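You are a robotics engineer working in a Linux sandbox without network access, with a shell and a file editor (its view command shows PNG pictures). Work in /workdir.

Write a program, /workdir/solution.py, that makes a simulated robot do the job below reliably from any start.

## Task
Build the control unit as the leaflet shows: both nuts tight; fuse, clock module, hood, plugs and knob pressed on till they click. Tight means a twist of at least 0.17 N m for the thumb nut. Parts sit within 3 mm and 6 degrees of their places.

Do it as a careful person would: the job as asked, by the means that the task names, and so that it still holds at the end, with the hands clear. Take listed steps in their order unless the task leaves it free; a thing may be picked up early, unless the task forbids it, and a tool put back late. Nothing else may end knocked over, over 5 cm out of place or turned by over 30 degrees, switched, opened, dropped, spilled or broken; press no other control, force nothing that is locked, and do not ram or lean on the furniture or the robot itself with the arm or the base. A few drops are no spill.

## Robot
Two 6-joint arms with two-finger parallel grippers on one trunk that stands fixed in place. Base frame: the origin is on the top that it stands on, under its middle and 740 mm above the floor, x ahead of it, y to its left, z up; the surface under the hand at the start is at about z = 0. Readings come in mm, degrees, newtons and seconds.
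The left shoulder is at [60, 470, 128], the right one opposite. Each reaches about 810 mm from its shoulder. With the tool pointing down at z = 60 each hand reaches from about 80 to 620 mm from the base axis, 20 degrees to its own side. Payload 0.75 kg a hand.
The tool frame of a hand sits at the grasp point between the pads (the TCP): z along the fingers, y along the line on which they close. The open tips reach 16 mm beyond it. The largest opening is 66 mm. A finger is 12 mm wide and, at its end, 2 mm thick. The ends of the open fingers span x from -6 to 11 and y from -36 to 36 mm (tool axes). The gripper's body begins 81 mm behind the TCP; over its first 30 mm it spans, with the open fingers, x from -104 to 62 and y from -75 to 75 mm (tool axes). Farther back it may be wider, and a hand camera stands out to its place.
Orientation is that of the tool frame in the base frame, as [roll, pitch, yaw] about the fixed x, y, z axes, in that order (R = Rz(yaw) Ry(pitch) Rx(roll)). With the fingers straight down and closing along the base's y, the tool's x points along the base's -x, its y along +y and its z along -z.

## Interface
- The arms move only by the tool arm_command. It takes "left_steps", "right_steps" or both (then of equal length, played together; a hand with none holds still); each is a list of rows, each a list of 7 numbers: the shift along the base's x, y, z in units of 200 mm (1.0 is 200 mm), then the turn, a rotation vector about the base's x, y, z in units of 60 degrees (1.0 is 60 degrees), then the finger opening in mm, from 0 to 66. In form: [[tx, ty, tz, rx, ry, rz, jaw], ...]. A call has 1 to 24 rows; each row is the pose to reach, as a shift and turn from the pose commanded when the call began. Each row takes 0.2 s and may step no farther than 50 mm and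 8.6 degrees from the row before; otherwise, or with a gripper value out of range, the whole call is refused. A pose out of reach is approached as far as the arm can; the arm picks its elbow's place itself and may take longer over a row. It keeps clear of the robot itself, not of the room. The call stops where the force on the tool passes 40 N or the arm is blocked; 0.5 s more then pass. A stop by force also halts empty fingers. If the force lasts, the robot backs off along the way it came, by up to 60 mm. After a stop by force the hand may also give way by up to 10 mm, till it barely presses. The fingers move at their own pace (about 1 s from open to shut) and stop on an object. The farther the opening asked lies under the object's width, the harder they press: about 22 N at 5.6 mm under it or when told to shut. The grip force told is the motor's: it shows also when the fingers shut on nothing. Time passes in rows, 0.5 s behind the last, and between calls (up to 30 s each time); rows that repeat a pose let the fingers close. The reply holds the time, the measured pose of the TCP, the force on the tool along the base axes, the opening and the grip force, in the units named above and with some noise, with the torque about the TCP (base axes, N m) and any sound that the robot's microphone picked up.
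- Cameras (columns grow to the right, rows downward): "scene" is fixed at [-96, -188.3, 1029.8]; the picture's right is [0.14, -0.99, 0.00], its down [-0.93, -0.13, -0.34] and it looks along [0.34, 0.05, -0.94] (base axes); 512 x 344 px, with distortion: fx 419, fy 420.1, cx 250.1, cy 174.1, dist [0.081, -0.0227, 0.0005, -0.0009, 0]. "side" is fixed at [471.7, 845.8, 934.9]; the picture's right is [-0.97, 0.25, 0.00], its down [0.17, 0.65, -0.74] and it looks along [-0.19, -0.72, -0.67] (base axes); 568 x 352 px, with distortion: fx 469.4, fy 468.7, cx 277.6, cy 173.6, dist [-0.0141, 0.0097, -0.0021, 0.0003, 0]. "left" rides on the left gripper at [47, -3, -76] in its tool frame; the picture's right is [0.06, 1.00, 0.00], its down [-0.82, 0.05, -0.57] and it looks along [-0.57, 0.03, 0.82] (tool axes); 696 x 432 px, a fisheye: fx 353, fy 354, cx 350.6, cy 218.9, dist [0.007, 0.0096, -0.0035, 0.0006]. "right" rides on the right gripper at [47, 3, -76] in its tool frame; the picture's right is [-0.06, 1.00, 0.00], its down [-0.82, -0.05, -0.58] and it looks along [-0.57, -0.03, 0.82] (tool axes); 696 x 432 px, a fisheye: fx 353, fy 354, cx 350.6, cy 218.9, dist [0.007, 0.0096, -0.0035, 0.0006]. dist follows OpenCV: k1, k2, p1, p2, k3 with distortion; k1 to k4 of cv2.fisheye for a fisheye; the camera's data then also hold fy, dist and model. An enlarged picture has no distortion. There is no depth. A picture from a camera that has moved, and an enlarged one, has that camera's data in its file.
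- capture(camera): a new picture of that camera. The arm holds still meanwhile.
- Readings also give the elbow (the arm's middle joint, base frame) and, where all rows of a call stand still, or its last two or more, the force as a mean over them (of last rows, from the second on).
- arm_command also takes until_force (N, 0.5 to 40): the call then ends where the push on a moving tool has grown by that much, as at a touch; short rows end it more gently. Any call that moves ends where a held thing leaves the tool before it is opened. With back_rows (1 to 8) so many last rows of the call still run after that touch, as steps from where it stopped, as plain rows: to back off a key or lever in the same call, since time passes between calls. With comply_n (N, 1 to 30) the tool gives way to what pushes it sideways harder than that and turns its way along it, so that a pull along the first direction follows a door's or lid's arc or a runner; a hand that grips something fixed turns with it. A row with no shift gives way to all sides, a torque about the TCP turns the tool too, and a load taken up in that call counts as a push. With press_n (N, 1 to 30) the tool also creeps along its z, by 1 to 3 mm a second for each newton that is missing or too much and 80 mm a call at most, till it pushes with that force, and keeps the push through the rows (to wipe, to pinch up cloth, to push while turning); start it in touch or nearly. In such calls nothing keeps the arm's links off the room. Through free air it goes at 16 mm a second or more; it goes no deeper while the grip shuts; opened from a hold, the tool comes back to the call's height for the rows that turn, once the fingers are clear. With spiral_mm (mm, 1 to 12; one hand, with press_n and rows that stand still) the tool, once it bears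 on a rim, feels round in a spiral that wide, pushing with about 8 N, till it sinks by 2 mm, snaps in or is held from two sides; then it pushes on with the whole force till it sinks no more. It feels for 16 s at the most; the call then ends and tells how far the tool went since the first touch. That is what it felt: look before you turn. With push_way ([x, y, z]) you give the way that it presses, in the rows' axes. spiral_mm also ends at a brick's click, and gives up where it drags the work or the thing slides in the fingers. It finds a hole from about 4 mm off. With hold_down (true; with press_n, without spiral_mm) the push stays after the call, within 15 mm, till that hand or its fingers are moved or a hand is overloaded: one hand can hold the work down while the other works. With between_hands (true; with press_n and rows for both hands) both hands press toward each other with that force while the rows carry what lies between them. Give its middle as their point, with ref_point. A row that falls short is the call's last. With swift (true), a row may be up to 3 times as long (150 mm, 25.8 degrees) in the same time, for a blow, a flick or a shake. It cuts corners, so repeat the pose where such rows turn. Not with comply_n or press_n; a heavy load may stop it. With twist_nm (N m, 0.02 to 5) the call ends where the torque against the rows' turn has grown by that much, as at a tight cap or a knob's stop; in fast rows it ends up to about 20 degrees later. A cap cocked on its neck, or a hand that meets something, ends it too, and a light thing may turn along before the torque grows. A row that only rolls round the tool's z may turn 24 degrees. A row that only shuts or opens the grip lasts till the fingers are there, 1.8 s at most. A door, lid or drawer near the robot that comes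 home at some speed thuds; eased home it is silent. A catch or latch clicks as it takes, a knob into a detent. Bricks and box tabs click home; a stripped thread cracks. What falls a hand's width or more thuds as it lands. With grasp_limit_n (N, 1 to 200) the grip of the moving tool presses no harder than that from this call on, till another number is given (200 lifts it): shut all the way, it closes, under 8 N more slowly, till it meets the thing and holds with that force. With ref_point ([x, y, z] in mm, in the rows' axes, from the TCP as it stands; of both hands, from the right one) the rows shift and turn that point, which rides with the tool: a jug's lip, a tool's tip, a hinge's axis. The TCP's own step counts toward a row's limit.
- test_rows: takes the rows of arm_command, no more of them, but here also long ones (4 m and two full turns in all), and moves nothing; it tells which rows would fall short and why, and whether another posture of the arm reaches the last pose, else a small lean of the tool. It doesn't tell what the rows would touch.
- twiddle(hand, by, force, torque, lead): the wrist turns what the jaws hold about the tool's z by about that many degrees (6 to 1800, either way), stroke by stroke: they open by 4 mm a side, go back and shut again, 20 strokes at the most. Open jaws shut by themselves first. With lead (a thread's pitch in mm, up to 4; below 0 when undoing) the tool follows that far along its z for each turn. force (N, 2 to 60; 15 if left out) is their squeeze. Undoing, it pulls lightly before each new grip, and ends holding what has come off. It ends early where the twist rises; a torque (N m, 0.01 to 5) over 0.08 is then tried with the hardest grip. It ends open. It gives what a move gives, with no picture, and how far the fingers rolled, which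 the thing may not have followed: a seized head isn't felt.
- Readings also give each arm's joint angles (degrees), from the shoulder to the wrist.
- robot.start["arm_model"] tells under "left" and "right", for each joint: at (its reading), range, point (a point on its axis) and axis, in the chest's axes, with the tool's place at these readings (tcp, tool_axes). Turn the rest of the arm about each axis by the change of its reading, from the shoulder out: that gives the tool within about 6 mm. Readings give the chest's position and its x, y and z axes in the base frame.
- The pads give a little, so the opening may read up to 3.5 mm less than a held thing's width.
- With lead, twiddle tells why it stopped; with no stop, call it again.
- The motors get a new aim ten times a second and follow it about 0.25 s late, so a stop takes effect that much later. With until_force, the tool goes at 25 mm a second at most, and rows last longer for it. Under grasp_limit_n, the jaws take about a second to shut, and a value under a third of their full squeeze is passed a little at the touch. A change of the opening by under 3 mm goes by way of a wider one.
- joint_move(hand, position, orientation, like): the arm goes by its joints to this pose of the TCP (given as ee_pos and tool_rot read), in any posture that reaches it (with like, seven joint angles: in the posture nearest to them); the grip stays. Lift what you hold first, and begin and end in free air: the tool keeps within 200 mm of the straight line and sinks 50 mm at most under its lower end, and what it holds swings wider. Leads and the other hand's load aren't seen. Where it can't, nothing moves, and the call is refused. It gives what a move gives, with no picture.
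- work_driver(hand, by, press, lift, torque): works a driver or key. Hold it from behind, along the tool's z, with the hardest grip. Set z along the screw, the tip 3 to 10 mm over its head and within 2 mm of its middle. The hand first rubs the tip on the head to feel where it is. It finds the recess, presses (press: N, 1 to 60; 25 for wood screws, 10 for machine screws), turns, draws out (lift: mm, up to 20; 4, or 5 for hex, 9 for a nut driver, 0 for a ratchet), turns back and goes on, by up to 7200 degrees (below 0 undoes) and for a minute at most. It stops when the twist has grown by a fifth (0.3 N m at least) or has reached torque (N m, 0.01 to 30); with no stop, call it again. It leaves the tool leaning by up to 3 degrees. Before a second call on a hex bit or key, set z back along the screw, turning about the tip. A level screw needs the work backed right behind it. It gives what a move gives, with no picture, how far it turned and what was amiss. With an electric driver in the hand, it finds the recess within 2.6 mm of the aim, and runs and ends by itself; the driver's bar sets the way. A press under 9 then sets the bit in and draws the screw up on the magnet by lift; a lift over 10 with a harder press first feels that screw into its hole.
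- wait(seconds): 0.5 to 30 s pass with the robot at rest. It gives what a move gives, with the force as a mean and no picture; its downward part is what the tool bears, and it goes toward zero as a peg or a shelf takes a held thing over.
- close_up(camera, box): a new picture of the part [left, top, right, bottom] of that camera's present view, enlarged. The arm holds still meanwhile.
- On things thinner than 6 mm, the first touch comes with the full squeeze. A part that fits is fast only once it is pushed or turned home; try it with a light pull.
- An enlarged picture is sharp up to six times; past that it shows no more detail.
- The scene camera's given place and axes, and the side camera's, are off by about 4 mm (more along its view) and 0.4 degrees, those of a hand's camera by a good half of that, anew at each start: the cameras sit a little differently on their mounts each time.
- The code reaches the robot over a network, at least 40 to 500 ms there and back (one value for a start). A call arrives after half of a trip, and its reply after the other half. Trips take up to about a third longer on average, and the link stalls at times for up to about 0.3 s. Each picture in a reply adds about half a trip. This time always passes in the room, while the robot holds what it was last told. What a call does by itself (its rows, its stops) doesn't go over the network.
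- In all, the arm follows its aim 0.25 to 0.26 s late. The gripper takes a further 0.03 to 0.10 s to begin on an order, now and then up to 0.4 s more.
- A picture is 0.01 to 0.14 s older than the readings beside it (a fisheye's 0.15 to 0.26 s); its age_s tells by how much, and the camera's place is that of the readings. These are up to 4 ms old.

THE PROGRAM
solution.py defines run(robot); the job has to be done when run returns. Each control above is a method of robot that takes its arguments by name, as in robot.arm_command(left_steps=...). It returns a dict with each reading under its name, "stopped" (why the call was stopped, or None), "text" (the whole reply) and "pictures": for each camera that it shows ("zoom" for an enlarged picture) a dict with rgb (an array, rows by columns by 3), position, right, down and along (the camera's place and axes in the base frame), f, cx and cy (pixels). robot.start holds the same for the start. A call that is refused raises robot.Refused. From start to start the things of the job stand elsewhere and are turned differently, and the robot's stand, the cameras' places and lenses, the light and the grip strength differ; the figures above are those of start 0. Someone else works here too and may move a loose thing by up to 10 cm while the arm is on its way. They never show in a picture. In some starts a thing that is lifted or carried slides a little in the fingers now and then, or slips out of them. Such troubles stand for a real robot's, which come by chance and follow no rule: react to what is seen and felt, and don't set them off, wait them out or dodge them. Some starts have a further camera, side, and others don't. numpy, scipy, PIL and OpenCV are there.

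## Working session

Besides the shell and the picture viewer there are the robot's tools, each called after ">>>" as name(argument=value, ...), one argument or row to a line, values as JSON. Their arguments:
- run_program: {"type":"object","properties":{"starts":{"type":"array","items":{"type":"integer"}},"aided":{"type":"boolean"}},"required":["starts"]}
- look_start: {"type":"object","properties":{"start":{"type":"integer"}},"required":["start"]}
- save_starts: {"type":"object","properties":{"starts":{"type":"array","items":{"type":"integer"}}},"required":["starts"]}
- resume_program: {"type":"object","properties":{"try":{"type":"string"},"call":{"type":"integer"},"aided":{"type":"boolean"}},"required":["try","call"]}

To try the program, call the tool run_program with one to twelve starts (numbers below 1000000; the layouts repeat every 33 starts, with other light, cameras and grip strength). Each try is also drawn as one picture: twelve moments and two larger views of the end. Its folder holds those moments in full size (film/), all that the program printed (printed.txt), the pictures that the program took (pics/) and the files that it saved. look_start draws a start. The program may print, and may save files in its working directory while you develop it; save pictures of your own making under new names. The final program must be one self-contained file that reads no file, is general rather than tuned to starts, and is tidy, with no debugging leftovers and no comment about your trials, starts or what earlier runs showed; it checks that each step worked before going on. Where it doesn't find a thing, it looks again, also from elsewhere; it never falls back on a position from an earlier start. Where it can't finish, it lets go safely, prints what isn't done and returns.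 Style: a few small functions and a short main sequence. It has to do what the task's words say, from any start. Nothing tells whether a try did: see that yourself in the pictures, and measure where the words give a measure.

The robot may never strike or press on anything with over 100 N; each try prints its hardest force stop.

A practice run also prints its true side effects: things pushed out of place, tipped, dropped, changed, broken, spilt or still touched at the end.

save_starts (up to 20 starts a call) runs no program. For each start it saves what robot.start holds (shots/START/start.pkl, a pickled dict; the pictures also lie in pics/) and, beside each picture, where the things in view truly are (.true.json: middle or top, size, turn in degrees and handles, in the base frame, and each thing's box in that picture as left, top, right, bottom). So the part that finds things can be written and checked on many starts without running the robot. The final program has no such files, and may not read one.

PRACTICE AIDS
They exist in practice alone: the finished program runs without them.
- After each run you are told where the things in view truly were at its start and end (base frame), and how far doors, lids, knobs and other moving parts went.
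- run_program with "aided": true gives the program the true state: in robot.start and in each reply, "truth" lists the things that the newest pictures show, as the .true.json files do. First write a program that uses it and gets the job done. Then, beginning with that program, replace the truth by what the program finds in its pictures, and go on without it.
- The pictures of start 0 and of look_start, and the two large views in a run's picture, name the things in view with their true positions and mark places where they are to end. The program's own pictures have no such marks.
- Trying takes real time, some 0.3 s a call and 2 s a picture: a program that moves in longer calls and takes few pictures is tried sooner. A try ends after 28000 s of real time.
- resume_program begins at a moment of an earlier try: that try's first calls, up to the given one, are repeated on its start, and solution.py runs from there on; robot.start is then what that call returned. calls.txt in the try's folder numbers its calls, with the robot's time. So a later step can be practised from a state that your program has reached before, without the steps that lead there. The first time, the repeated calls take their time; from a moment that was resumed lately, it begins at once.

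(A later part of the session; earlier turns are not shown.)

```bash
cd /workdir && cat src/a_geometry.py src/b_shapes.py src/c_parts.py
```

```text
"""Builds the control unit shown on the leaflet.

Lengths are in mm and angles in degrees. A pose is a 4 x 4 matrix in the base frame.
"""
import functools
import itertools
from dataclasses import dataclass, field

import cv2
import numpy as np
from scipy.spatial.transform import Rotation

# ---------------------------------------------------------------- geometry

X, Y, Z = np.eye(3)
DOWN = np.diag([-1.0, 1.0, -1.0, 1.0])


def unit(v):
    return v / np.sqrt(np.einsum('...i,...i->...', v, v) + 1e-18)[..., None]


def shift(*offset):
    pose = np.eye(4)
    pose[:3, 3] = offset
    return pose


def turn(rotvec):
    pose = np.tile(np.eye(4), np.shape(rotvec)[:-1] + (1, 1))
    pose[..., :3, :3] = Rotation.from_rotvec(rotvec, degrees=True).as_matrix()
    return pose


def rotvec(pose):
    return Rotation.from_matrix(pose[:3, :3]).as_rotvec(degrees=True)


def inverse(pose):
    return np.linalg.inv(pose)


def apply(pose, points):
    return np.asarray(points) @ pose[:3, :3].T + pose[:3, 3]


def nudged(pose, step):
    """The pose shifted by step[:3] and turned about its own origin by step[3:], in base axes."""
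    moved = turn(step[3:]) @ pose
    moved[:3, 3] = pose[:3, 3] + step[:3]
    return moved


def gap(start, end):
    """The step that takes one pose to the other."""
    return np.r_[end[:3, 3] - start[:3, 3], rotvec(end[:3, :3] @ start[:3, :3].T)]


def raised(pose, height):
    return shift(0, 0, height) @ pose


def angle(a, b):
    return np.degrees(np.arccos(np.clip(unit(a) @ unit(b), -1, 1)))


def align(a, b):
    """The least turn that takes one direction to the other."""
    return turn(angle(a, b) * unit(np.cross(a, b + 1e-6 * X + 1e-7 * Z * (a[0] != 0))))


def wrap(degrees):
    return (degrees + 180) % 360 - 180


# ---------------------------------------------------------------- kinematics

JOINT_RANGE = np.array([[-175, 175], [-104, 70], [24, 178], [-175, 175], [15, 126], [-175, 175]])
UPPER_ARM, FOREARM, HAND = np.array([60.0, 0, 300]), 300.0, 199.7


def forward(shoulder, q):
    """The tool's pose at the joint angles q."""
    return (shift(*shoulder) @ turn(Z * q[0]) @ turn(Y * q[1]) @ shift(*UPPER_ARM) @ turn(Y * q[2])
            @ shift(0, 0, FOREARM) @ turn(Z * q[3]) @ turn(Y * q[4]) @ turn(Z * q[5]) @ shift(0, 0, HAND))


def joints(shoulder, pose):
    """The joint angles (elbow up) that give a pose, or a stack of poses, or that come nearest."""
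    x, y, z = (pose[..., :3, 3] - HAND * pose[..., :3, 2] - shoulder).T
    upper, crank = np.linalg.norm(UPPER_ARM), np.arctan2(UPPER_ARM[0], UPPER_ARM[2])
    bend = np.arccos(np.clip((x ** 2 + y ** 2 + z ** 2 - upper ** 2 - FOREARM ** 2) / (2 * upper * FOREARM), -1, 0.98))
    slope = np.arctan2(np.hypot(x, y), z) - np.arctan2(FOREARM * np.sin(bend), upper + FOREARM * np.cos(bend))
    waist = np.arctan2(y, x)
    r = (turn(-np.degrees(slope + bend)[..., None] * Y) @ turn(-np.degrees(waist)[..., None] * Z) @ pose).T
    wrist = np.arctan2(r[2, 1], r[2, 0]), np.arccos(np.clip(r[2, 2], -1, 1)), np.arctan2(r[1, 2], -r[0, 2])
    return np.degrees([waist, slope - crank, bend + crank, *wrist]).T


# ---------------------------------------------------------------- shapes

SKIN = 0.03


def prism(colour, outline, z, taper=(0, 0)):
    """A convex block. The taper draws its lower outline in along x and y, or, below zero, its upper one."""
    middle, taper = outline.mean(0), np.array(taper)
    inward = (middle - outline) / (np.ptp(outline, axis=0) / 2)
    return (colour, np.insert(outline + inward * np.maximum(taper, 0), 2, z[0], axis=1),
            np.insert(outline + inward * np.maximum(-taper, 0), 2, z[1], axis=1))


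def box(colour, x, y, length, width, *z, **taper):
    """With a single z it is a flat mark on a face."""
    corners = np.array([[-1, -1], [1, -1], [1, 1], [-1, 1]]) * [length / 2, width / 2]
    return prism(colour, corners + [x, y], z if len(z) == 2 else (z[0], z[0] + 0.1), **taper)


def disc(colour, x, y, diameter, *z, **taper):
    around = np.linspace(0, 2 * np.pi, 20, endpoint=False)
    corners = 0.506 * diameter * np.c_[np.cos(around), np.sin(around)]
    return prism(colour, corners + [x, y], z if len(z) == 2 else (z[0], z[0] + 0.1), **taper)


class Solid:
    """Convex blocks, kept as the planes that bound them."""

    def __init__(self, blocks):
        self.blocks, planes = blocks, []
        for _, low, high in blocks:
            sides = unit(np.cross(np.roll(low + high, -1, axis=0) - low - high, high - low))
            normals = np.vstack([-Z, Z, sides])
            planes.append(np.c_[normals, (normals * np.vstack([low[0], high[0], low])).sum(1)])
        self.firsts = np.cumsum([0] + [len(p) for p in planes[:-1]])
        self.normals, self.levels = np.vstack(planes)[:, :3], np.vstack(planes)[:, 3]
        self.corners = np.vstack([outline for block in blocks for outline in block[1:]])
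        self.centre, self.size = (self.corners.min(0) + self.corners.max(0)) / 2, np.ptp(self.corners, axis=0)
        self.radius = np.linalg.norm(self.corners - self.centre, axis=1).max()
        self.small = self.radius < 30

    def hides(self, points, eye):
        rays, to_centre = points - eye, self.centre - eye
        near = (rays @ to_centre) ** 2 > np.einsum('ij,ij->i', rays, rays) * (to_centre @ to_centre - self.radius ** 2)
        if not near.any():
            return near
        start = (self.normals @ points[near].T - self.levels[:, None] + SKIN).astype(np.float32)
        end = (self.normals @ eye - self.levels + SKIN).astype(np.float32)[:, None]
        crossing = start / (start - end + 1e-9)
        enters = np.maximum.reduceat(np.where(start > 0, np.where(end > 0, 2, crossing), 0), self.firsts)
        leaves = np.minimum.reduceat(np.where(end > 0, crossing, 1), self.firsts)
        near[near] = (enters < leaves).any(0)
        return near


@dataclass
class Spots:
    """Points of a shape, each with the faces that meet there; along is zero for a point within a face."""
    points: np.ndarray
    along: np.ndarray
    faces: np.ndarray
    colours: np.ndarray

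    def __getitem__(self, chosen):
        return Spots(self.points[chosen], self.along[chosen], self.faces[chosen], self.colours[chosen])


class Shape(Solid):
    """A solid with spots on its edges and faces, by which it is found in pictures."""

    def __init__(self, *blocks, spacing=1.0):
        super().__init__(blocks)
        self.spacing, self.random = spacing, np.random.default_rng(0)
        self.edges, self.faces = self._spread(self._edge_spots), self._spread(self._face_spots)

    def _spread(self, spots_of):
        rows = [(*spot, list(COLOURS).index(colour)) for (colour, low, high), first in zip(self.blocks, self.firsts)
                for spot in spots_of(low, high, first)]
        return Spots(*map(np.array, zip(*rows)))[self.random.permutation(len(rows))]

    def _edge_spots(self, low, high, first):
        for i in range(len(low)):
            side, before, after = first + 2 + i, first + 2 + (i - 1) % len(low), (i + 1) % len(low)
            edges = [(high[i], high[after], first + 1), (low[i], low[after], first), (low[i], high[i], before)]
            for a, b, other in edges[:3 if high[0, 2] - low[0, 2] > 0.2 else 1]:
                count = max(1, round(np.linalg.norm(b - a) / self.spacing))
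                yield from ((a + (b - a) * (k + 0.5) / count, unit(b - a), (side, other)) for k in range(count))

    def _face_spots(self, low, high, first):
        sides = [np.array([low[i - 1], low[i], high[i], high[i - 1]]) for i in [*range(1, len(low)), 0]]
        for face, outline in enumerate([low, high, *sides], first):
            for b, c in zip(outline[1:], outline[2:]):
                area = np.linalg.norm(np.cross(b - outline[0], c - outline[0])) / 2
                for weights in self.random.dirichlet([1, 1, 1], int(area / (1.5 * self.spacing) ** 2 + self.random.random())):
                    yield weights @ [outline[0], b, c], np.zeros(3), (face, face)

    def in_sight(self, spots, eye, limit):
        """Up to so many of the spots, seen from the eye. A round wall shows an edge only at its outline."""
        normals = self.normals[spots.faces]
        facing = np.einsum('nfk,nk->nf', normals, unit(eye - spots.points))
        smooth = (normals[:, 0] * normals[:, 1]).sum(1) > 0.93
        on_edge = np.where(smooth, facing[:, 0] * facing[:, 1] < 0, facing.max(1) > 0)
        on_face = facing[:, 0] > 0.15 + 0.85 * (np.arange(len(facing)) * 0.618 % 1)
        spots = spots[np.flatnonzero(on_edge if spots is self.edges else on_face)[:limit]]
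        return spots[~self.hides(spots.points, eye)]


@dataclass(eq=False)
class Thing:
    """A shape at a pose."""
    shape: Solid
    pose: np.ndarray
    kind: str = ''

    def at(self, pose):
        return Thing(self.shape, pose, self.kind)

    @property
    def centre(self):
        return apply(self.pose, self.shape.centre)

    @property
    def corners(self):
        return apply(self.pose, self.shape.corners)

    def own(self, points):
        """The points in the thing's own axes."""
        return (points - self.pose[:3, 3]) @ self.pose[:3, :3]

    def relief(self):
        """The corner of a grid of whole mm under the thing, and the height of its top at each point of that."""
        low, high = np.floor(self.corners.min(0)).astype(int), np.ceil(self.corners.max(0)).astype(int)
        grid = np.stack(np.mgrid[low[0]:high[0] + 1, low[1]:high[1] + 1, 0:1], -1)[:, :, 0]
        slopes = self.shape.normals @ self.pose[2, :3] + 1e-7
        heights = np.float32((self.shape.levels - self.own(grid) @ self.shape.normals.T) / slopes)
        tops = np.minimum.reduceat(np.where(slopes > 0, heights, np.inf), self.shape.firsts, axis=2)
        bottoms = np.maximum.reduceat(np.where(slopes < 0, heights, -np.inf), self.shape.firsts, axis=2)
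        return low[:2], np.where(tops > bottoms, tops, -np.inf).max(2)

    def hides(self, points, eye):
        return self.shape.hides(self.own(points), self.own(eye))


@functools.cache
def hand(opening, inner):
    """The gripper in its tool frame, with the room that its fingers sweep in closing to the inner width."""
    levels = [(-72, -28, 29, 6, 27.5), (-50, -28, 29, 5.3, 27.5), (-31, -21, 20, 3.8, 23.3), (0, -8.5, 12.3, 1.3, 9), (15.5, -1.6, 8.4, 0, 1.7)]
    blocks = [box('any', 0, 0, 50, 158, -104, -69), box('any', 42, 0, 48, 30, -100, -74, taper=(-9, 0)),
              box('any', -66, 0, 96, 54, -135, -93, taper=(-14, 0)), box('any', 0, 0, 70, 70, -225, -96)]
    for side in (-1, 1):
        outlines = []
        for z, back, front, inside, outside in levels:
            near, far = sorted([side * (inner / 2 + inside), side * (opening / 2 + outside)])
            outlines.append(np.array([[back, near, z], [front, near, z], [front, far, z], [back, far, z]]))
        blocks += [('any', low, high) for low, high in zip(outlines, outlines[1:])]
    return Solid(blocks)


@functools.cache
def hand_points(opening, inner):
    """Points all over the gripper, closer together at the fingertips."""
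    points = []
    for _, low, high in hand(opening, inner).blocks:
        corners = np.array([low, high])[:, [[0, 1], [3, 2]]]
        steps = [np.linspace(0, 1, 2 + int(size / (1.5 if high[0, 2] > 0 else 5))) for size in np.ptp(corners, axis=(0, 1, 2))]
        x, y, z = (np.c_[1 - t, t] for t in steps)
        surface = np.pad(np.zeros([len(t) - 2 for t in steps], bool), 1, constant_values=True)
        points.append(np.einsum('ic,jb,ka,abcd->ijkd', x, y, z, corners)[surface])
    return np.vstack(points)


# ---------------------------------------------------------------- the parts, each in the axes it has in the finished unit

# Hue, its spread, saturation from and to, brightness from and to; the bench is grey and of brightness 1.
COLOURS = {
    'any': (0, 999, -1, 2, -1, 9), 'black': (0, 999, -1, 0.35, -1, 0.62), 'dark': (0, 999, -1, 0.35, -1, 0.8),
    'pale': (0, 999, -1, 0.3, 1.1, 9), 'cream': (0, 999, -1, 0.35, 0.8, 9), 'ivory': (0, 999, -1, 0.35, 0.55, 9),
    'red': (358, 14, 0.25, 2, 0.2, 9), 'orange': (24, 12, 0.38, 2, 0.3, 9), 'brown': (19, 16, 0.15, 0.55, 0.2, 9),
    'yellow': (48, 22, 0.2, 2, 0.7, 9), 'green': (132, 30, 0.18, 2, 0.15, 9), 'blue': (219, 14, 0.3, 2, 0.2, 9),
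    'sky': (208, 16, 0.15, 0.5, 0.15, 9), 'pink': (350, 20, 0.12, 0.4, 0.3, 9),
}
FURNITURE = ('tray', 'foam', 'rack')
POSTS = [(-62, 3), (62, 3)]


def board(colour, *components):
    rings = [disc(tint, *post, size, z) for post in POSTS for tint, size, z in [('yellow', 14.4, 1.6), ('any', 6.8, 1.65)]]
    return Shape(box(colour, 0, 0, 156, 46, 0, 1.6), *rings, *components, spacing=2)


def plug(colour, ways):
    length = 5.08 * ways + 3.3
    marks = [box('any', 5.08 * (way - (ways - 1) / 2), 0, 3.3, 4.3, 26) for way in range(ways)]
    return Shape(box(colour, 0, 0, length, 12.6, 10.3, 26), box(colour, 0, 0, length - 3, 7.8, 2, 10.3),
                 box(colour, 0, 0, length - 3, 7.8, 0, 2, taper=(1, 1)), *marks)


HEADER_RIMS = [box('green', -15, 14, 26, 13, 19.8), box('green', -15, 14, 21.8, 8.6, 19.9),
               box('orange', 19, 14, 21, 13, 19.8), box('orange', 19, 14, 16.6, 8.6, 19.9)]
SHAPES = {
    'base': Shape(box('yellow', 0, -21.5, 90, 3.3, 10.8), box('dark', 0, 0, 170, 57.8, 0, 6.6), box('dark', 0, 0, 164, 52.6, 6.6, 10.8),
                  box('dark', 0, 0, 7.7, 35.7, 10.8, 15), *[disc('dark', *post, 15.5, 10.8, 15) for post in POSTS],
                  *[disc('any', *post, 5.9, 15, 71) for post in POSTS],
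                  *[disc('any', *post, 5.9, 71, 72, taper=(-0.8, -0.8)) for post in POSTS], spacing=2),
    'supply board': board('red', box('blue', -32, 3, 23.7, 21.8, 1.6, 17.5), box('black', 8, 3, 23, 8.8, 1.6, 9.4),
                          disc('any', 41, 11.5, 8.4, 1.6, 14.3), disc('any', 41, -4.5, 8.4, 1.6, 14.3), box('black', -4, -16, 9.8, 4.2, 1.6, 3)),
    'logic board': board('green', box('black', 38, 6, 15.8, 18.4, 1.6, 16.6), box('black', 4, 3, 24.8, 10.8, 1.6, 9.6),
                         box('black', -30, 6, 17.8, 14, 1.6, 3)),
    'display board': board('blue', box('green', -15, 14, 26, 13, 1.6, 19.9), box('green', -15, 14, 21.8, 8.6, 19.9),
                           box('orange', 19, 14, 21, 13, 1.6, 19.9), box('orange', 19, 14, 16.6, 8.6, 19.9),
                           box('black', -16, -10, 31.6, 14.7, 1.6, 19.4), box('any', -16, -10, 28.2, 11.2, 19.4),
                           box('any', 19, -11, 11.8, 11.8, 1.6, 8.5), disc('any', 19, -11, 6, 8.5, 32)),
    'hood': Shape(box('cream', 0, 0, 170, 58, 0, 77), box('any', -15, 14, 28.6, 15.5, 77), box('any', 19, 14, 23.6, 15.5, 77),
                  box('any', -16, -10, 34.6, 17.5, 77), disc('any', 19, -11, 9.9, 77), spacing=2.5),
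    'terminals': Shape(*HEADER_RIMS, disc('any', 19, -11, 6, 21.5, 32)),  # what the hood leaves to be seen of the display board
    'spacer': Shape(disc('ivory', 0, 0, 14, 0, 22), disc('any', 0, 0, 7, 22), disc('any', 0, 0, 7, -0.1, 0.15)),
    'nut': Shape(disc('black', 0, 0, 23.8, 5, 13), disc('black', 0, 0, 13.7, 0, 5), disc('black', 0, 0, 7.2, 13),
                 disc('black', 0, 0, 7.2, -0.1, 0.15)),
    'knob': Shape(disc('black', 0, 0, 21.7, 0, 16), disc('pale', 0, 0, 15.8, 16), disc('black', 0, 0, 7, -0.1, 0.15)),
    'fuse': Shape(box('red', 0, 0, 18.7, 4.8, 7, 19), *[box('any', x, 0, 5, 1.2, 2, 7) for x in (-4.65, 4.65)],
                  *[box('any', x, 0, 5, 1.2, 0.4, 2, taper=(1.2, 0.3)) for x in (-4.65, 4.65)]),
    'clock module': Shape(box('brown', 0, 0, 23.4, 13.5, 6.8, 18.5), box('black', 0, 0, 17.8, 4.4, 1.5, 6.8),
                          box('black', 0, 0, 17.8, 4.4, 0, 1.5, taper=(1, 1))),
    'green plug': plug('green', 4),
    'orange plug': plug('orange', 3),
    'tray': Shape(box('sky', 0, 0, 226, 140, 0, 14), box('cream', -107, 0, 11, 71, 14), box('dark', 87, 47, 9, 18, 14),
                  box('dark', 87, -48, 5, 19, 14), box('dark', 29, 47, 9, 22, 14), spacing=3),
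    'foam': Shape(box('pink', 0, 0, 230, 60, 0, 12), box('black', 91, 0, 16, 36, 12, 48), box('cream', 30, 0, 13, 29, 12, 36),
                  disc('any', -31, 0, 17, 12, 25), disc('any', -85, 0, 14, 12, 36), box('cream', -108, 0, 11, 54, 12), spacing=3),
    'rack': Shape(box('dark', 0, 0, 215, 130, 0, 3), *[box('dark', 0, y, 215, 6, 3, 13) for y in (-48, 48)], spacing=3),
    'leaflet': Solid([('any', box('any', 0, 0, 8, 425, 0)[1], box('any', 150, 0, 8, 425, 260)[1])]),
}
```

```bash
cd /workdir && cat src/d_views.py src/e_fitting.py src/e_search.py
```

```text
# ---------------------------------------------------------------- cameras

LENS_SIZE = np.array([696, 432])
FISHEYE_OFFSET = 0.75  # pixels by which a whole picture lies beside the enlarged ones


class View:
    """A hand camera's picture with the pose that it was truly taken from."""

    def __init__(self, picture, pose):
        self.rgb, self.pose, self.blurred = picture['rgb'], pose, {}
        self.focal = np.array([picture['f'], picture.get('fy', picture['f'])])
        self.dist = picture['dist'] if picture.get('model') == 'fisheye' else None
        self.centre = np.array([picture['cx'], picture['cy']]) - (0 if self.dist is None else FISHEYE_OFFSET)

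    @property
    def eye(self):
        return self.pose[:3, 3]

    def _stretch(self, theta):
        return 1 + sum(k * theta ** (2 * i + 2) for i, k in enumerate(self.dist))

    def pixels(self, points):
        p = (np.asarray(points) - self.eye) @ self.pose[:3, :3]
        if self.dist is None:
            return p[..., :2] / np.maximum(p[..., 2:], 1e-3) * self.focal + self.centre
        theta = np.minimum(np.arctan2(np.linalg.norm(p[..., :2], axis=-1, keepdims=True), p[..., 2:]), 1.5)
        return unit(p[..., :2]) * theta * self._stretch(theta) * self.focal + self.centre

    def shows(self, points):
        pixels = self.pixels(points)
        return np.all((pixels > 4) & (pixels < np.array(self.rgb.shape[1::-1]) - 5), axis=-1)

    def tones(self, pixels, blur):
        """The colours at a table of pixels, as multiples of the bench's grey."""
        level = int(2 * np.log2(max(blur, 0.7) / 0.7))
        if level not in self.blurred:
            self.blurred[level] = cv2.GaussianBlur(self.rgb, (0, 0), 0.7 * 2 ** (level / 2))
        colours = cv2.remap(self.blurred[level], pixels.astype(np.float32), None, cv2.INTER_LINEAR, borderMode=cv2.BORDER_REPLICATE)
        return colours / np.float32(self.arm.grey)

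    def rays(self, pixels):
        """Directions in the camera's own axes."""
        xy = (np.asarray(pixels, float) - self.centre) / self.focal
        if self.dist is None:
            return unit(np.c_[xy, np.ones(len(xy))])
        theta = radius = np.linalg.norm(xy, axis=-1, keepdims=True)
        for _ in range(6):
            theta = radius / self._stretch(theta)
        return np.c_[unit(xy) * np.sin(theta), np.cos(theta)]


def picture_axes(picture):
    axes = np.eye(4)
    axes[:3, :3] = Rotation.from_matrix(np.c_[picture['right'], picture['down'], picture['along']]).as_matrix()
    return axes


# ---------------------------------------------------------------- fitting a shape to pictures

def likeness(tones, colours):
    """From 0 to 1, how well the tones agree with the colours, given by their numbers."""
    hue, saturation, value = np.moveaxis(cv2.cvtColor(tones, cv2.COLOR_RGB2HSV), -1, 0)
    middle, spread, dull, vivid, dim, bright = np.moveaxis(np.float32(list(COLOURS.values()))[colours], -1, 0)
    margins = [(spread - abs(wrap(hue - middle))) / 8, (saturation - dull) / 0.12, (vivid - saturation) / 0.12,
               (value - dim) / 0.3, (bright - value) / 0.4]
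    return np.clip(0.5 + np.min(margins, axis=0), 0, 1)


def seen(thing, spots, view, cover, limit=700):
    """Those of the thing's spots that the view shows, and where they are."""
    spots = thing.shape.in_sight(spots, thing.own(view.eye), limit)
    points = apply(thing.pose, spots.points)
    free = view.shows(points)
    for other in [*view.cover, *cover]:
        if other is not thing:
            free[free] = ~other.hides(points[free], view.eye)
    return spots[free], points[free]


def outward(thing, spots, eye):
    """For spots on edges, the direction across the edge and across the line of sight, away from their block."""
    across = unit(np.cross(spots.along, thing.own(eye) - spots.points))
    side = np.sign((across * thing.shape.normals[spots.faces].sum(1)).sum(1) + 1e-9)
    return across * side[:, None] @ thing.pose[:3, :3].T


def edge_offsets(view, spots, points, across, reach):
    """Looks across each edge for steps of colour: their offsets in mm, their strengths, and the width of a step."""
    start = view.pixels(points)
    way = view.pixels(points + 0.1 * across) * 10 - start * 10
    scale = np.median(np.linalg.norm(way, axis=1))
    step = max(reach / 12, 0.6 / scale)
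    offsets = step * np.arange(-int(reach / step) - 4, int(reach / step) + 5)
    tones = view.tones(start[:, None] + offsets[:, None] * way[:, None], 0.8 * step * scale)
    shades = np.log(tones + 0.15)
    change = np.linalg.norm(shades[:, 2:] - shades[:, :-2], axis=2)
    before, peak, after = change[:, 1:-3], change[:, 2:-2], change[:, 3:-1]
    exact = offsets[3:-3] + step * 0.5 * (before - after) / np.minimum(before + after - 2 * peak, -1e-6)
    own = likeness(np.ascontiguousarray(tones[:, :-6]), spots.colours[:, None])
    strength = ((peak > before) & (peak >= after)) * peak ** 2 / (peak ** 2 + 0.12 ** 2) * (0.4 + 0.6 * own)
    return np.clip(exact, -99, 99), strength, step


def fit(things, views, reach, cover=(), spread=(10, 10, 10, 15, 15, 15), axes=np.eye(4)):
    """The things, moved as one so that their edges meet those in the views, from up to reach mm away.

    The spread tells how far they may be off, in the given axes. All views but the last may be a little off too.
    """
    pivot, moved = shift(*things[0].centre), things
    frame = np.kron(np.eye(2), axes[:3, :3])
    trust = np.diag(np.full(6 + 2 * len(views), 0.5 ** -2))
    trust[:6, :6], trust[-2:, -2:] = frame @ np.diag(np.array(spread, float) ** -2) @ frame.T, 1e4 * np.eye(2)
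    state = np.zeros(len(trust))
    for span in np.geomspace(reach, 0.8, 2 + int(np.log2(reach))):
        rows = []
        for (i, view), thing in itertools.product(enumerate(views), moved):
            spots, points = seen(thing, thing.shape.edges, view, [*cover, *moved])
            if len(points) >= 8:
                across, slope = outward(thing, spots, view.eye), np.zeros((len(points), len(state)))
                slope[:, :6] = np.c_[across, np.radians(np.cross(points - moved[0].centre, across))]
                slope[:, 6 + 2 * i:8 + 2 * i] = across @ view.pose[:3, :2]
                slack = view.pose[:3, :2] @ state[6 + 2 * i:8 + 2 * i]
                offset, strength, step = edge_offsets(view, spots, points + slack, across, span)
                padding = ((0, 0), (0, 30 - offset.shape[1]))
                rows.append((slope, np.pad(offset, padding), np.pad(strength, padding), np.full(len(points), step)))
        if rows:
            state += agreeing_step(*map(np.concatenate, zip(*rows)), span, trust, state)
            moved = [thing.at(nudged(pivot, state[:6]) @ inverse(pivot) @ thing.pose) for thing in things]
    return moved


def agreeing_step(slope, offsets, strengths, steps, span, trust, state):
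    """The step on which most edges agree, each choosing the nearest strong one of its offsets."""
    move, rows = np.zeros(len(state)), np.arange(len(slope))
    for width in np.geomspace(0.6 * span, 0.2 * span, 6):
        width = np.maximum(width, steps)
        appeal = strengths * np.exp(-0.5 * ((offsets - (slope @ move)[:, None]) / width[:, None]) ** 2)
        best = appeal.argmax(1)
        weight = appeal[rows, best] / (3 * width) ** 2
        move = np.linalg.solve(slope.T @ (slope * weight[:, None]) + trust,
                               slope.T @ (weight * offsets[rows, best]) - trust @ state)
    return move


def outline(thing, views, cover=()):
    """From 0 to 1, how well the views bear out the thing's edges."""
    edges = [np.zeros(5)]
    for view in views:
        spots, points = seen(thing, thing.shape.edges, view, cover)
        if len(points) >= 8:
            offsets, strengths, step = edge_offsets(view, spots, points, outward(thing, spots, view.eye), 1.5)
            edges.append((strengths * np.exp(-0.5 * (offsets / max(0.5, 1.2 * step)) ** 2)).max(1))
    return np.concatenate(edges).mean()


def agreement(thing, views, cover=()):
    """From 0 to 1, how well the views bear out the thing's edges and colours."""
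    colours = [np.zeros(5)]
    for view in views:
        spots, points = seen(thing, thing.shape.faces, view, cover, 400)
        if len(points) >= 8:
            colours.append(likeness(view.tones(view.pixels(points)[None], 1), spots.colours)[0][spots.colours > 0])
    return outline(thing, views, cover) * np.concatenate(colours).mean()


# ---------------------------------------------------------------- searching for a shape

MAP_STEP = 2
MAP = np.stack(np.meshgrid(np.arange(-20, 680, MAP_STEP), np.arange(-680, 440, MAP_STEP), [0.0], indexing='ij'), -1)[:, :, 0]
ROUND = ('spacer', 'nut', 'knob')


def footprint(corners):
    """The cells of the map under the corners' outline."""
    outline = cv2.convexHull(np.int32(np.rint((corners[:, :2] - MAP[0, 0, :2]) / MAP_STEP)[:, ::-1]))
    return cv2.fillConvexPoly(np.zeros(MAP.shape[:2], np.uint8), outline, 1) > 0


def median(values, size):
    return cv2.medianBlur(np.uint8(np.clip(100 * values, 10, 255)), size) / np.float32(100)


def from_above(views, surface, cover=()):
    """A map of what lies at the points of the surface, from the steepest views of each, with the light evened out."""
    total, weights = 0, 1e-9
    coarse = surface[2::5, 2::5]
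    for view in views:
        hidden = np.any([thing.hides(coarse.reshape(-1, 3), view.eye) for thing in [*view.cover, *cover]], axis=0)
        free = cv2.erode(np.float32(view.shows(coarse) & ~hidden.reshape(coarse.shape[:2])), None)
        weight = cv2.resize(free * np.float32(unit(view.eye - coarse)[..., 2].clip(0, 1) ** 10), MAP.shape[1::-1])[..., None]
        total, weights = total + weight * view.tones(view.pixels(surface), 1), weights + weight
    tones = np.where(weights > 1e-4, total / weights, 1).astype(np.float32)
    return tones / cv2.resize(median(tones[2::5, 2::5, 1], 33), MAP.shape[1::-1])[..., None]


def signs(kind, tones):
    """From 0 to 1, how much each cell of a map looks like the thing."""
    if kind == 'spacer':
        return np.clip(3 * np.log(tones.min(2) / np.maximum(median(tones.min(2), 25), 0.95) + 1e-3), 0, 1)
    if kind == 'nut':
        return np.clip(2 * np.log(np.minimum(median(tones.max(2), 25), 1.05) / (tones.max(2) + 1e-3)), 0, 1)
    return likeness(tones, list(COLOURS).index('pale' if kind == 'hood' else SHAPES[kind].blocks[0][0]))


def patches(kind, maps, allowed):
    """Places and headings where a map shows a patch like the thing's first block, the likeliest first."""
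    shape = SHAPES[kind]
    half = np.full(2, 0.45 * np.sort(shape.size)[1]) if shape.small else np.ptp(shape.blocks[0][1], axis=0)[:2] / 2
    reach = int((np.hypot(*half) + 16) / MAP_STEP)
    cells = MAP_STEP * np.stack(np.mgrid[-reach:reach + 1, -reach:reach + 1], -1)
    score, best = np.zeros((2, *allowed.shape))
    for likely in [np.float32(np.where(allowed, signs(kind, tones), 0.2)) for tones in maps]:
        for heading in [0] if shape.small else range(0, 180, 4):
            outside = np.linalg.norm(cells, axis=2) - half[0] if shape.small else (abs(cells @ turn(Z * heading)[:2, :2]) - half).max(2)
            inner, ring = outside < 0, (outside > 6) & (outside < 12)
            match = cv2.filter2D(likely, -1, np.float32(inner / inner.sum() - ring / ring.sum()))
            score, best = np.maximum(match, score), np.where(match > score, heading, best)
    peaks = np.argwhere((score == cv2.dilate(score, np.ones((11, 11) if shape.small else (25, 25)))) & (score > 0.1) & (allowed | (not shape.small)))
    return [(MAP[i, j], best[i, j]) for i, j in sorted(peaks, key=lambda p: -score[tuple(p)])]


def attitudes(kind, heading=0, thorough=False):
    """The ways in which the thing may lie."""
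    if not SHAPES[kind].small:
        leans = itertools.product((-20, -10, 0, 10, 20), (-9, 0, 9)) if 'board' in kind else [(0, 0)]
        return [turn(Z * (heading + back)) @ turn([roll, pitch, 0]) for roll, pitch in leans for back in (0, 180)]
    if kind in ROUND:
        tilts = range(0, 91 if kind == 'spacer' else 181, 18) if thorough or kind != 'spacer' else (0, 90)
        return [turn(Z * way) @ turn(X * tilt) for tilt in tilts
                for way in np.linspace(0, 360, int(18 * np.sin(np.radians(tilt))) + 1, endpoint=False)]
    rests = [(0, 0, 0), (90, 0, 0), (0, 90, 0), (180, 0, 0)]
    if thorough:
        rests += [turn_ for tilt in (30, 60, 120) for turn_ in [(tilt, 0, 0), (0, tilt, 0)]] + [rotvec(turn(Y * lean) @ turn(X * 90)) for lean in (-35, 35)]
    return [turn(Z * way) @ turn(np.array(rest, float)) for rest in rests for way in range(0, 180 if rest[0] in (0, 180) and not rest[1] else 360, 15)]


class Cutout:
    """A square of a view around a place, with maps of its edges in six directions and of the shape's colours."""
    HALF = 52

    def __init__(self, view, place, scale, colours):
        self.view, self.place, self.scale, self.eye = view, place, scale, view.eye
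        self.along = unit(place - self.eye)
        right = unit(np.cross(view.pose[:3, 1], self.along))
        self.axes = np.array([right, np.cross(self.along, right)])
        pixels = view.pixels(place + scale * np.stack(np.mgrid[-self.HALF:self.HALF, -self.HALF:self.HALF], -1) @ self.axes)
        tones = view.tones(pixels, 0.5 * np.linalg.norm(pixels[self.HALF, self.HALF] - pixels[self.HALF, self.HALF + 1]))
        slopes = np.gradient(np.log(tones + 0.15), axis=(0, 1))
        edges = [np.linalg.norm(np.cos(a) * slopes[0] + np.sin(a) * slopes[1], axis=2) for a in np.arange(6) * np.pi / 6]
        edges = [e ** 4 / (np.max(edges, axis=0) ** 2 + 1e-6) / (np.max(edges, axis=0) ** 2 + 0.08 ** 2) for e in edges]
        self.edges = np.array([cv2.blur(cv2.dilate(np.float32(e), None), (2, 2)) for e in edges])
        self.colours = np.array([cv2.blur(likeness(tones, c), (3, 3)) if c in colours else tones[..., 0] for c in range(len(COLOURS))])

    def read(self, maps, layers, points, shifts):
        """For each shift of the points, the sum of what the maps hold under them."""
        rays = points - self.eye
        cells = (rays * ((self.place - self.eye) @ self.along / (rays @ self.along))[:, None]) @ self.axes.T / self.scale + self.HALF
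        strides = [2 * self.HALF, 1]
        index = (np.rint(cells) @ strides + layers * maps[0].size).astype(int)
        return maps.take(index + (np.rint(shifts @ self.axes.T / self.scale) @ strides).astype(int)[:, None], mode='clip').sum(1)


def credit(thing, views, cover, relief):
    """The agreement, less for a small part that would stand askew, hang in the air or be sunk in something."""
    if not thing.shape.small:
        return agreement(thing, views, cover)
    points = apply(thing.pose, thing.shape.edges.points)
    clearance = (points[:, 2] - relief.heights[relief.cells(points)]).min()
    askew = 12 < angle(thing.pose[:3, 2], Z) % 90 < 78
    return agreement(thing, views, cover) * (0.7 + 0.3 * np.exp(-(clearance / 3.5) ** 2)) * (0.85 if askew else 1)


def search(kind, views, place, turns, cover, relief, keep=4):
    """Tries the thing at the turns, around a place and a little above it; gives the best credit and the thing there."""
    shape = SHAPES[kind]
    scale = max(0.65, shape.radius / 36)
    anchor = shape.centre if shape.small else shape.blocks[0][2].mean(0)
    steps, heights = 2.5 * scale * np.arange(-3, 4), np.arange(0, 17, 2) if shape.small or 'board' in kind else [0]
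    shifts = np.array(list(itertools.product(steps, steps, heights)))
    cutouts = [Cutout(view, place + Z * (shape.size[2] / 2 + np.mean(heights)), scale, set(shape.faces.colours)) for view in views]
    tried = []
    for turned in turns:
        pose = shift(*place) @ turned @ shift(*-anchor)
        pose = raised(pose, place[2] - apply(pose, shape.corners)[:, 2].min())
        sums, counts = np.zeros((2, len(shifts))), np.full((2, 1), 5)
        for cutout in cutouts:
            eye = apply(inverse(pose), cutout.eye)
            edges, faces = shape.in_sight(shape.edges, eye, 90), shape.in_sight(shape.faces, eye, 70)
            faces = faces[faces.colours > 0]
            way = edges.along @ pose[:3, :3].T @ cutout.axes.T
            layers = np.rint(np.arctan2(way[:, 0], -way[:, 1]) * 6 / np.pi) % 6
            sums += [cutout.read(cutout.edges, layers, apply(pose, edges.points), shifts),
                     cutout.read(cutout.colours, faces.colours, apply(pose, faces.points), shifts)]
            counts += [[len(edges.points)], [len(faces.points)]]
        score = (sums / counts).prod(0)
        tried.append((score.max(), shift(*shifts[score.argmax()]) @ pose))
    poses = [pose for _, pose in sorted(tried, key=lambda pair: -pair[0])]
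    upright = [pose for pose in poses[keep:] if pose[2, 2] > 0.999][:1]
    things = [fit([Thing(shape, pose, kind)], views, 4 * scale, cover)[0] for pose in poses[:keep] + upright]
    return max(((credit(thing, views, cover, relief), thing) for thing in things), key=lambda pair: pair[0])


def best_views(views, place, count=5):
    """Near and steep views that show the place, from differing sides."""
    def worth(view):
        sight = unit(view.eye - place)
        novelty = min([angle(sight, other.eye - place) for other in chosen] + [25])
        return novelty * sight[2] / np.linalg.norm(view.eye - place)

    around = place + 12 * np.array([X, Y, -X, -Y])
    chosen, views = [], [view for view in views if view.shows(around).all() and not view.cover[0].hides(around, view.eye).any()]
    while views and len(chosen) < count:
        chosen.insert(0, max(views, key=worth))
        views.remove(chosen[0])
    return chosen


def open_ground(kind, things):
    """The cells of the map where such a thing may lie. Only a coloured thing is told from the marks on the furniture."""
    taken = (MAP[..., 0] > 600) | (MAP[..., 1] > 340) | (MAP[..., 1] < -SIDE_LIMIT)
    for thing in things:
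        blocks = thing.shape.blocks
        if thing.kind in FURNITURE:
            blocks = blocks[1:] * (kind in ROUND and thing.kind != 'rack') if SHAPES[kind].small else blocks * (thing.kind != 'rack')
        for _, low, high in blocks:
            taken |= footprint(apply(thing.pose, np.vstack([low, high])))
    return cv2.dilate(np.uint8(taken), np.ones((3, 3))) == 0
```

```bash
cd /workdir && cat src/f_arms.py src/g_calibration.py src/h_survey.py
```

```text
# ---------------------------------------------------------------- arms

FRICTION = np.array([0.2, 0.25, 0.52, 0.17, 0.22, 0.25])  # degrees by which each joint trails its aim
SHOULDER_FRICTION = np.array([0, 0.0011, 0, 0, 0, 0])  # more for each mm of reach
SIDE_LIMIT = 660  # no part of an arm goes farther to the side
STRIDE, LONGEST_ROW = np.array([44, 7.8]), np.array([49.5, 8.5])  # shift and turn


def strides(start, end, stride):
    return (np.linalg.norm(gap(start, end).reshape(2, 3), axis=1) / stride).max()


class Trouble(Exception):
    """A step did not work."""


class Arm:
    """One arm with its camera. Poses going in and out are true ones, not readings."""

    def __init__(self, robot, side):
        self.robot, self.side, self.reply = robot, side, robot.start
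        self.shoulder = np.array(robot.start['arm_model'][side]['point'][1]) + [0, 0, robot.start['chest position'][2]]
        self.lens = robot.start['pictures'][side]
        self.mount = shift(47, 2.8 if side == 'right' else -2.8, -75.8)
        self.mount[:3, :3] = (inverse(self.reading) @ picture_axes(self.lens))[:3, :3]
        self.errors, self.ways, self.jaw, self.clicks = np.zeros(15), np.zeros(6), 66, 0
        self.held = self.grey = None  # the thing in the fingers, in the tool's axes; the bench's colour in this camera
        self.take_bearings()

    def read(self, name):
        return self.reply[f'{self.side}_{name}']

    @property
    def reading(self):
        pose = shift(*self.read('ee_pos'))
        pose[:3, :3] = Rotation.from_euler('xyz', self.read('tool_rot'), degrees=True).as_matrix()
        return pose

    @property
    def pose(self):
        return self.truly(self.reading, self.errors)

    @property
    def load(self):
        return self.read('contact_force')[2]

    def truly(self, reading, errors):
        return forward(self.shoulder + errors[12:], joints(self.shoulder, reading) + errors[:6])

    def angles(self, pose):
        """What the joints read at a true pose."""
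        return joints(self.shoulder + self.errors[12:], pose) - self.errors[:6]

    def camera(self, reading, errors):
        return self.truly(reading, errors) @ shift(*errors[6:9]) @ self.mount @ turn(errors[9:12])

    def ask(self, control, **options):
        reply = getattr(self.robot, control)(**options)
        self.clicks += reply['text'].count('snap')
        heard(reply)  #DBG
        return reply

    def call(self, control, **options):
        self.reply = self.ask(control, **options)

    def aim_for(self, q):
        """The command that brings the joints to q: each is aimed ahead by what friction holds it back."""
        self.ways, self.wanted = np.clip(self.ways + (q - self.wanted) / 0.04, -1, 1), q
        reach = 300 * (np.sin(np.radians(q[1] + 11)) + np.sin(np.radians(q[1] + q[2])))
        return forward(self.shoulder, q + 0.9 * self.ways * (FRICTION + SHOULDER_FRICTION * reach))

    def take_bearings(self):
        """Counts further moves from where the free arm has come to rest."""
        self.wanted = joints(self.shoulder, self.reading)
        self.aim = self.aim_for(self.wanted)

    def play(self, aims, jaw=None, **options):
        """Sends the commands as rows; one that is too long becomes two."""
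        self.jaw, poses = self.jaw if jaw is None else float(np.clip(jaw, 0, 66)), []
        for before, aim in zip([self.aim, *aims], aims):
            parts = int(strides(before, aim, LONGEST_ROW)) + 1
            poses += [nudged(before, gap(before, aim) * (part + 1) / parts) for part in range(parts)]
        for first in range(0, len(poses), 20):
            rows = [[*map(float, gap(self.aim, pose) / np.repeat([200, 60], 3)), self.jaw] for pose in poses[first:first + 20]]
            self.call('arm_command', **{f'{self.side}_steps': rows}, **options)
            self.aim = poses[first:first + 20][-1]
            if self.reply['stopped']:
                self.take_bearings()
                raise Trouble(f'the {self.side} arm was stopped: {self.reply["stopped"]}')

    def follow(self, route, jaw=None, stride=STRIDE):
        """Runs along route(0..1), given in joint angles, with a soft start and stop."""
        poses = [forward(self.shoulder, route(t)) for t in np.linspace(0, 1, 13)]
        rows = 12 * max(strides(a, b, stride) for a, b in zip(poses, poses[1:]))
        pace = np.cumsum([0.5] + [1] * int(rows) + [0.4, 0.1])
        self.play([self.aim_for(route(t)) for t in pace / pace[-1]], jaw)
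        self.take_bearings()

    def swing(self, pose, jaw=None):
        """Goes by the joints through free air."""
        start, end = self.wanted, self.angles(pose)
        self.follow(lambda t: start + t * (end - start), jaw)

    def slide(self, pose, jaw=None, speed=200):
        """Goes in a straight line through free air, at so many mm a second."""
        start = self.pose
        self.follow(lambda t: self.angles(nudged(start, t * gap(start, pose))), jaw, STRIDE * speed / 200)

    def shove(self, step, spin=0, speed=40):
        """Moves the aim on from where it is. What stops the tool feels about 2 N for each mm that is left."""
        pace = np.cumsum([0.5] + [1] * int(np.linalg.norm(step) / speed / 0.2) + [0.4, 0.1, 0])
        self.play([nudged(self.aim, t * np.r_[step, spin * Z]) for t in pace / pace[-1]])

    def bear(self, height, force, stride=5):
        """Goes down till the tool is at that height, or bears with that force, or something clicks."""
        clicks = self.clicks
        for _ in range(12):
            left = self.pose[2, 3] - height
            if left < 0.6 or self.load > force or self.clicks > clicks:
                return
            self.shove(-Z * np.clip(left + 0.5, 2, stride), speed=5 * stride)
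            log('  bear', self.pose[2, 3] - height, self.read('contact_force'))  #DBG

    def ease(self):
        """Stops pressing."""
        if self.load > 5:
            self.shove(Z * (self.load - 3) / 1.6)
        self.take_bearings()

    def creep(self, pose, steps):
        """Comes down to the pose in short steps, each making up for the last; gives how far aside it ends."""
        held = self.held or Thing(SHAPES['spacer'], shift(*PAD))
        outward = (pose[:3, 3] - self.shoulder) * [1, 1, 0]
        sideways = np.cross(Z, unit(outward))
        for left in range(steps, -1, -1):
            miss = gap(self.pose @ held.pose, pose @ held.pose)
            if left:
                spin = -self.past_friction(5, -miss[5], np.degrees(0.3 / held.shape.radius), 1)
                step = miss[:3] - np.cross(np.radians(miss[5]) * (spin != 0) * Z, self.pose[:3, :3] @ held.pose[:3, 3])
                aside = self.past_friction(0, step @ sideways, 0.35, np.radians(np.linalg.norm(outward)))
                self.shove(aside * sideways + 0.6 * (step @ unit(outward)) * unit(outward) + Z * step[2] / left, spin, speed=80)
            log('  creep', miss, np.array([miss[:3] @ unit(outward), miss[:3] @ sideways]))  #DBG
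        return np.linalg.norm(miss[:2]) + np.radians(abs(miss[5])) * held.shape.radius * 0.75

    def past_friction(self, joint, miss, tolerance, scale):
        """The shift of aim that makes up for a miss; the scale is what one degree of the joint does."""
        if abs(miss) < tolerance:
            return 0
        before, self.ways[joint] = self.ways[joint], np.sign(miss)
        return miss + scale * FRICTION[joint] * (self.ways[joint] - before)

    def grip(self, jaw, **options):
        self.play([self.aim], jaw, **options)
        self.take_bearings()

    def view(self, picture):
        reading = picture_axes(picture) @ inverse(self.mount)
        reading[:3, 3] = self.reading[:3, 3]
        view, opening = View(picture, self.camera(reading, self.errors)), round(self.read('opening'))
        view.arm, view.reading, view.tool = self, reading, self.truly(reading, self.errors)
        view.jaw = opening  #DBG
        view.cover = [Thing(Solid(hand(opening + 4, opening - 2).blocks[4:]), view.tool)]
        view.cover += [self.held.at(view.tool @ self.held.pose)] if self.held else []
        return view

    def snapshot(self):
        return self.view(self.ask('capture', camera=self.side)['pictures'][self.side])

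    def close_up(self, points, margin=1.2):
        """An enlarged picture that takes in the points."""
        pixels = View(self.lens, self.camera(self.reading, self.errors)).pixels(points)
        middle = (pixels.min(0) + pixels.max(0)) / 2
        half = np.clip(margin * np.ptp(pixels, axis=0).max() / 2, 60, 260)
        low = np.clip(middle - half, 0, LENS_SIZE - 40)
        box = np.r_[low, np.clip(middle + half, low + 40, LENS_SIZE)]
        return self.view(self.ask('close_up', camera=self.side, box=[int(v) for v in box])['pictures']['zoom'])


def tool_pose(place, heading, pitch=0, roll=0):
    """The tool pointing down, with the camera looking toward the heading; pitch makes it look steeper."""
    return shift(*place) @ turn(Z * heading) @ turn(X * roll) @ turn(Y * pitch) @ DOWN


def reach_margin(arm, q):
    """How many degrees the joints keep from their ends, from a stretched elbow or wrist, and the elbow from the side."""
    elbow = arm.shoulder[1] + 300 * np.sin(np.radians(q[..., 1])) * np.sin(np.radians(q[..., 0]))
    return np.minimum(np.minimum(q - JOINT_RANGE[:, 0], JOINT_RANGE[:, 1] - q).min(-1), (SIDE_LIMIT - 30 - abs(elbow)) / 4)


# ---------------------------------------------------------------- calibration

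# Joint offsets, the camera's shift and turn on its mount, the shoulder's shift.
ERROR_SPREAD = np.array([0.7, 0.4, 0.4, 3, 3, 3, 2.5, 2.5, 2.5, 0.25, 0.25, 0.25, 2, 2, 1.5])


def features(view, mask):
    grey = cv2.cvtColor(view.rgb, cv2.COLOR_RGB2GRAY)
    keys, marks = cv2.SIFT_create(contrastThreshold=0.02, enable_precise_upscale=True).detectAndCompute(grey, mask)
    small = [i for i, key in enumerate(keys) if key.size < 12]
    return view.rays([keys[i].pt for i in small]), unit(np.sqrt(marks[small]))


def matches(first, second):
    likeness = first[1] @ second[1].T
    best, top = likeness.argmax(1), np.partition(likeness, -2, axis=1)[:, -2:]
    sure = (1 - top[:, 1] < 0.5 * (1 - top[:, 0])) & (likeness.argmax(0)[best] == np.arange(len(best)))
    return first[0][sure], second[0][best[sure]]


def clear_mask(views):
    """The pixels that the black fingers leave free."""
    brightest = np.max([view.rgb.max(2) for view in views], axis=0)
    free = cv2.GaussianBlur(brightest, (0, 0), 1.5) > 0.5 * np.median(brightest[:120])
    return cv2.erode(free.astype(np.uint8), np.ones((7, 7)))


def calibrate(arms, views):
    """Finds the joints' offsets and the cameras' mounts at which the rays to the same features meet; gives where they do."""
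    masks = {arm: clear_mask([view for view in views if view.arm is arm]) for arm in arms}
    found = [features(view, masks[view.arm]) for view in views]
    pairs = [(i, j, *matches(found[i], found[j])) for i, j in itertools.combinations(range(len(views)), 2)]
    pairs = [pair for pair in pairs if len(pair[2]) >= 8]

    def cameras(errors):
        return [view.arm.camera(view.reading, errors.reshape(len(arms), -1)[arms.index(view.arm)]) for view in views]

    def sights(errors):
        poses = cameras(errors)
        a = np.vstack([rays @ poses[i][:3, :3].T for i, _, rays, _ in pairs])
        b = np.vstack([rays @ poses[j][:3, :3].T for _, j, _, rays in pairs])
        eyes = np.repeat([[poses[i][:3, 3], poses[j][:3, 3]] for i, j, _, _ in pairs], [len(p[2]) for p in pairs], axis=0)
        return a, b, eyes[:, 0], eyes[:, 1] - eyes[:, 0]

    def misses(errors):
        a, b, _, t = sights(errors)
        across = np.cross(a, t)
        return 353 * (across * b).sum(1) / np.sqrt((across ** 2).sum(1) + (np.cross(b, t) ** 2).sum(1))

    spread = np.tile(ERROR_SPREAD, len(arms))
    errors = np.zeros(len(spread))
    for round_ in range(16):
        scale, miss = max(0.3, 25 * 0.67 ** round_), misses(errors)
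        if round_ % 3 == 0:
            slope = np.array([(misses(errors + 1e-3 * d) - miss) / 1e-3 for d in np.eye(len(errors))]).T
        weight = 1 / (1 + (miss / scale) ** 2) ** 2 / (2 * scale) ** 2
        errors -= np.linalg.solve(slope.T @ (slope * weight[:, None]) + np.diag(spread ** -2.0),
                                  slope.T @ (weight * miss) + errors / spread ** 2)
    if np.mean(abs(miss) < 1) < 0.3:
        raise Trouble('the pictures do not agree on where the arms are')
    for arm, own in zip(arms, errors.reshape(len(arms), -1)):
        arm.errors = own
    for view, pose in zip(views, cameras(errors)):
        view.pose, view.mask = pose, masks[view.arm]
        view.cover = [view.cover[0].at(view.arm.truly(view.reading, view.arm.errors))]
    print('calibration', errors.round(2).reshape(len(arms), -1), (abs(miss) < 0.6).sum(), len(miss))  #DBG
    a, b, eye, t = sights(errors)
    normal = np.cross(a, b)
    depth = (np.cross(t, b) * normal).sum(1) / (normal ** 2).sum(1)
    return (eye + depth[:, None] * a)[(abs(miss) < 0.7) & (np.linalg.norm(normal, axis=1) > 0.15) & (depth > 0)]


def bench_grey(views):
    """The colour that the bench has in these views."""
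    grid, colours = MAP[35:235:4, 90:490:4].reshape(-1, 3), []
    for view in views:
        columns, rows = view.pixels(grid[view.shows(grid) & (unit(view.eye - grid)[:, 2] > 0.62)]).astype(int).T
        colours.append(view.rgb[rows, columns][view.mask[rows, columns] > 0])
    return np.median(np.vstack(colours), axis=0)


# ---------------------------------------------------------------- survey

PARKED = {'left': (300, 380, 230, -20, 0, 0), 'right': (300, -380, 230, 20, 0, 0)}
SURVEY = {
    'left': [(310, 220, 240, 80, 35, -20), (320, 110, 260, 50, 35, -10), (220, 60, 250, 0, 30, -20), (340, 110, 240, -50, 5, 10),
             (310, 180, 260, -90, 25, 10), (380, 50, 260, 170, 35, 0), (280, 20, 250, 165, 25, 10), (250, 200, 210, -150, 25, 0),
             (380, 280, 220, -60, 10, 0)],
    'right': [(320, -330, 250, 60, 20, 0), (350, -370, 250, 150, 35, 0), (240, -270, 260, -170, 35, 0), (290, -50, 260, -170, 35, -10),
              (300, -50, 230, -40, 30, -10), (240, -300, 240, 20, 30, 10), (180, -280, 260, 10, 20, -15), (300, -460, 260, -140, 35, 10),
              (400, -380, 240, -120, 30, 10)],
}
# The heights at which a kind is looked for, and at how many places.
SOUGHT = {'hood': ([70], 5), 'rack': ([8], 3), 'fuse': ([5], 2), 'nut': ([13], 5), 'spacer': ([13, 22], 10)}


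def park(arm):
    arm.swing(tool_pose(PARKED[arm.side][:3], *PARKED[arm.side][3:]))


def survey(arms, aside):
    """Pictures of the whole bench from both hands."""
    views = []
    for arm in arms:
        park(arm)
    for arm in arms:
        for station in SURVEY[arm.side]:
            arm.swing(tool_pose(station[:3] + aside, *station[3:]), jaw=66)
            arm.call('wait', seconds=0.5)
            views.append(arm.snapshot())
        park(arm)
    return views


def leaflets(points):
    """The two sheets that lean back behind the work, side by side, from the features seen on them."""
    points = points[(points[:, 0] > 460) & (points[:, 2] > 32)]
    tall = np.sort(points[points[:, 2] > 85, 1])
    between = tall[2:-2][np.diff(tall[2:-2]).argmax():][:2].mean()
    for side in (-1, 1):
        x, y, z = points[side * (points[:, 1] - between) > 0].T
        feet = np.c_[x - z * np.tan(np.radians(30)), y, 0 * z]
        poses = [shift(*foot) @ turn(Z * heading) for foot in feet[::len(feet) // 30 + 1] for heading in range(-15, 16)]
        pose = max(poses, key=lambda pose: (abs(apply(inverse(pose), feet)[:, 0]) < 3).sum())
        across, along, _ = apply(inverse(pose), feet).T
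        yield Thing(SHAPES['leaflet'], pose @ shift(0, side * (np.sort(side * along[abs(across) < 3])[1] + 200), 0), 'leaflet')


def candidates(kinds, views, known, floor):
    """The credit and the thing at each of the likeliest places for one of these kinds."""
    relief, tall = Relief(known, floor), [thing for thing in known if thing.shape.size[2] > 75]
    furniture = Relief([thing for thing in known if thing.kind in FURNITURE], floor)
    surface = MAP + Z * np.minimum(furniture.heights[furniture.cells(MAP.reshape(-1, 3))], floor + 14).reshape(*MAP.shape[:2], 1)
    for sought in set(kinds) - {'knob'} | ({'nut', 'spacer'} if 'knob' in kinds else set()):
        heights, count = SOUGHT.get(sought, ([13], 2))
        maps = [from_above(views, (surface if SHAPES[sought].small else MAP + Z * floor) + Z * height, tall) for height in heights]
        for place, heading in patches(sought, maps, open_ground(sought, known))[:count]:
            near = best_views(views, place + Z * (floor + heights[0]))
            for kind in set(kinds) & {sought, 'knob' * (sought in ROUND)} if len(near) > 1 else []:
                yield search(kind, near, place + Z * floor, attitudes(kind, heading), known, relief)


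def take_stock(views, wanted, known, floor):
    """Finds things of the wanted kinds among the known ones: the large one by one, then the small, the surest first."""
    found, wanted = [], list(wanted)
    for kinds in [[kind] for kind in wanted if not SHAPES[kind].small] + [[kind for kind in wanted if SHAPES[kind].small]]:
        for score, thing in sorted(candidates(kinds, views, known + found, floor), key=lambda pair: -pair[0]):
            apart = all(np.linalg.norm(thing.centre - other.centre) > 12 for other in known + found)
            thing.dbg = (score, apart and score > 0.15 and thing.kind in wanted); take_stock.__dict__.setdefault('found', []).append((score, thing))  #DBG
            if apart and score > 0.15 and thing.kind in wanted:
                found.append(thing)
                wanted.remove(thing.kind)
    return found
```

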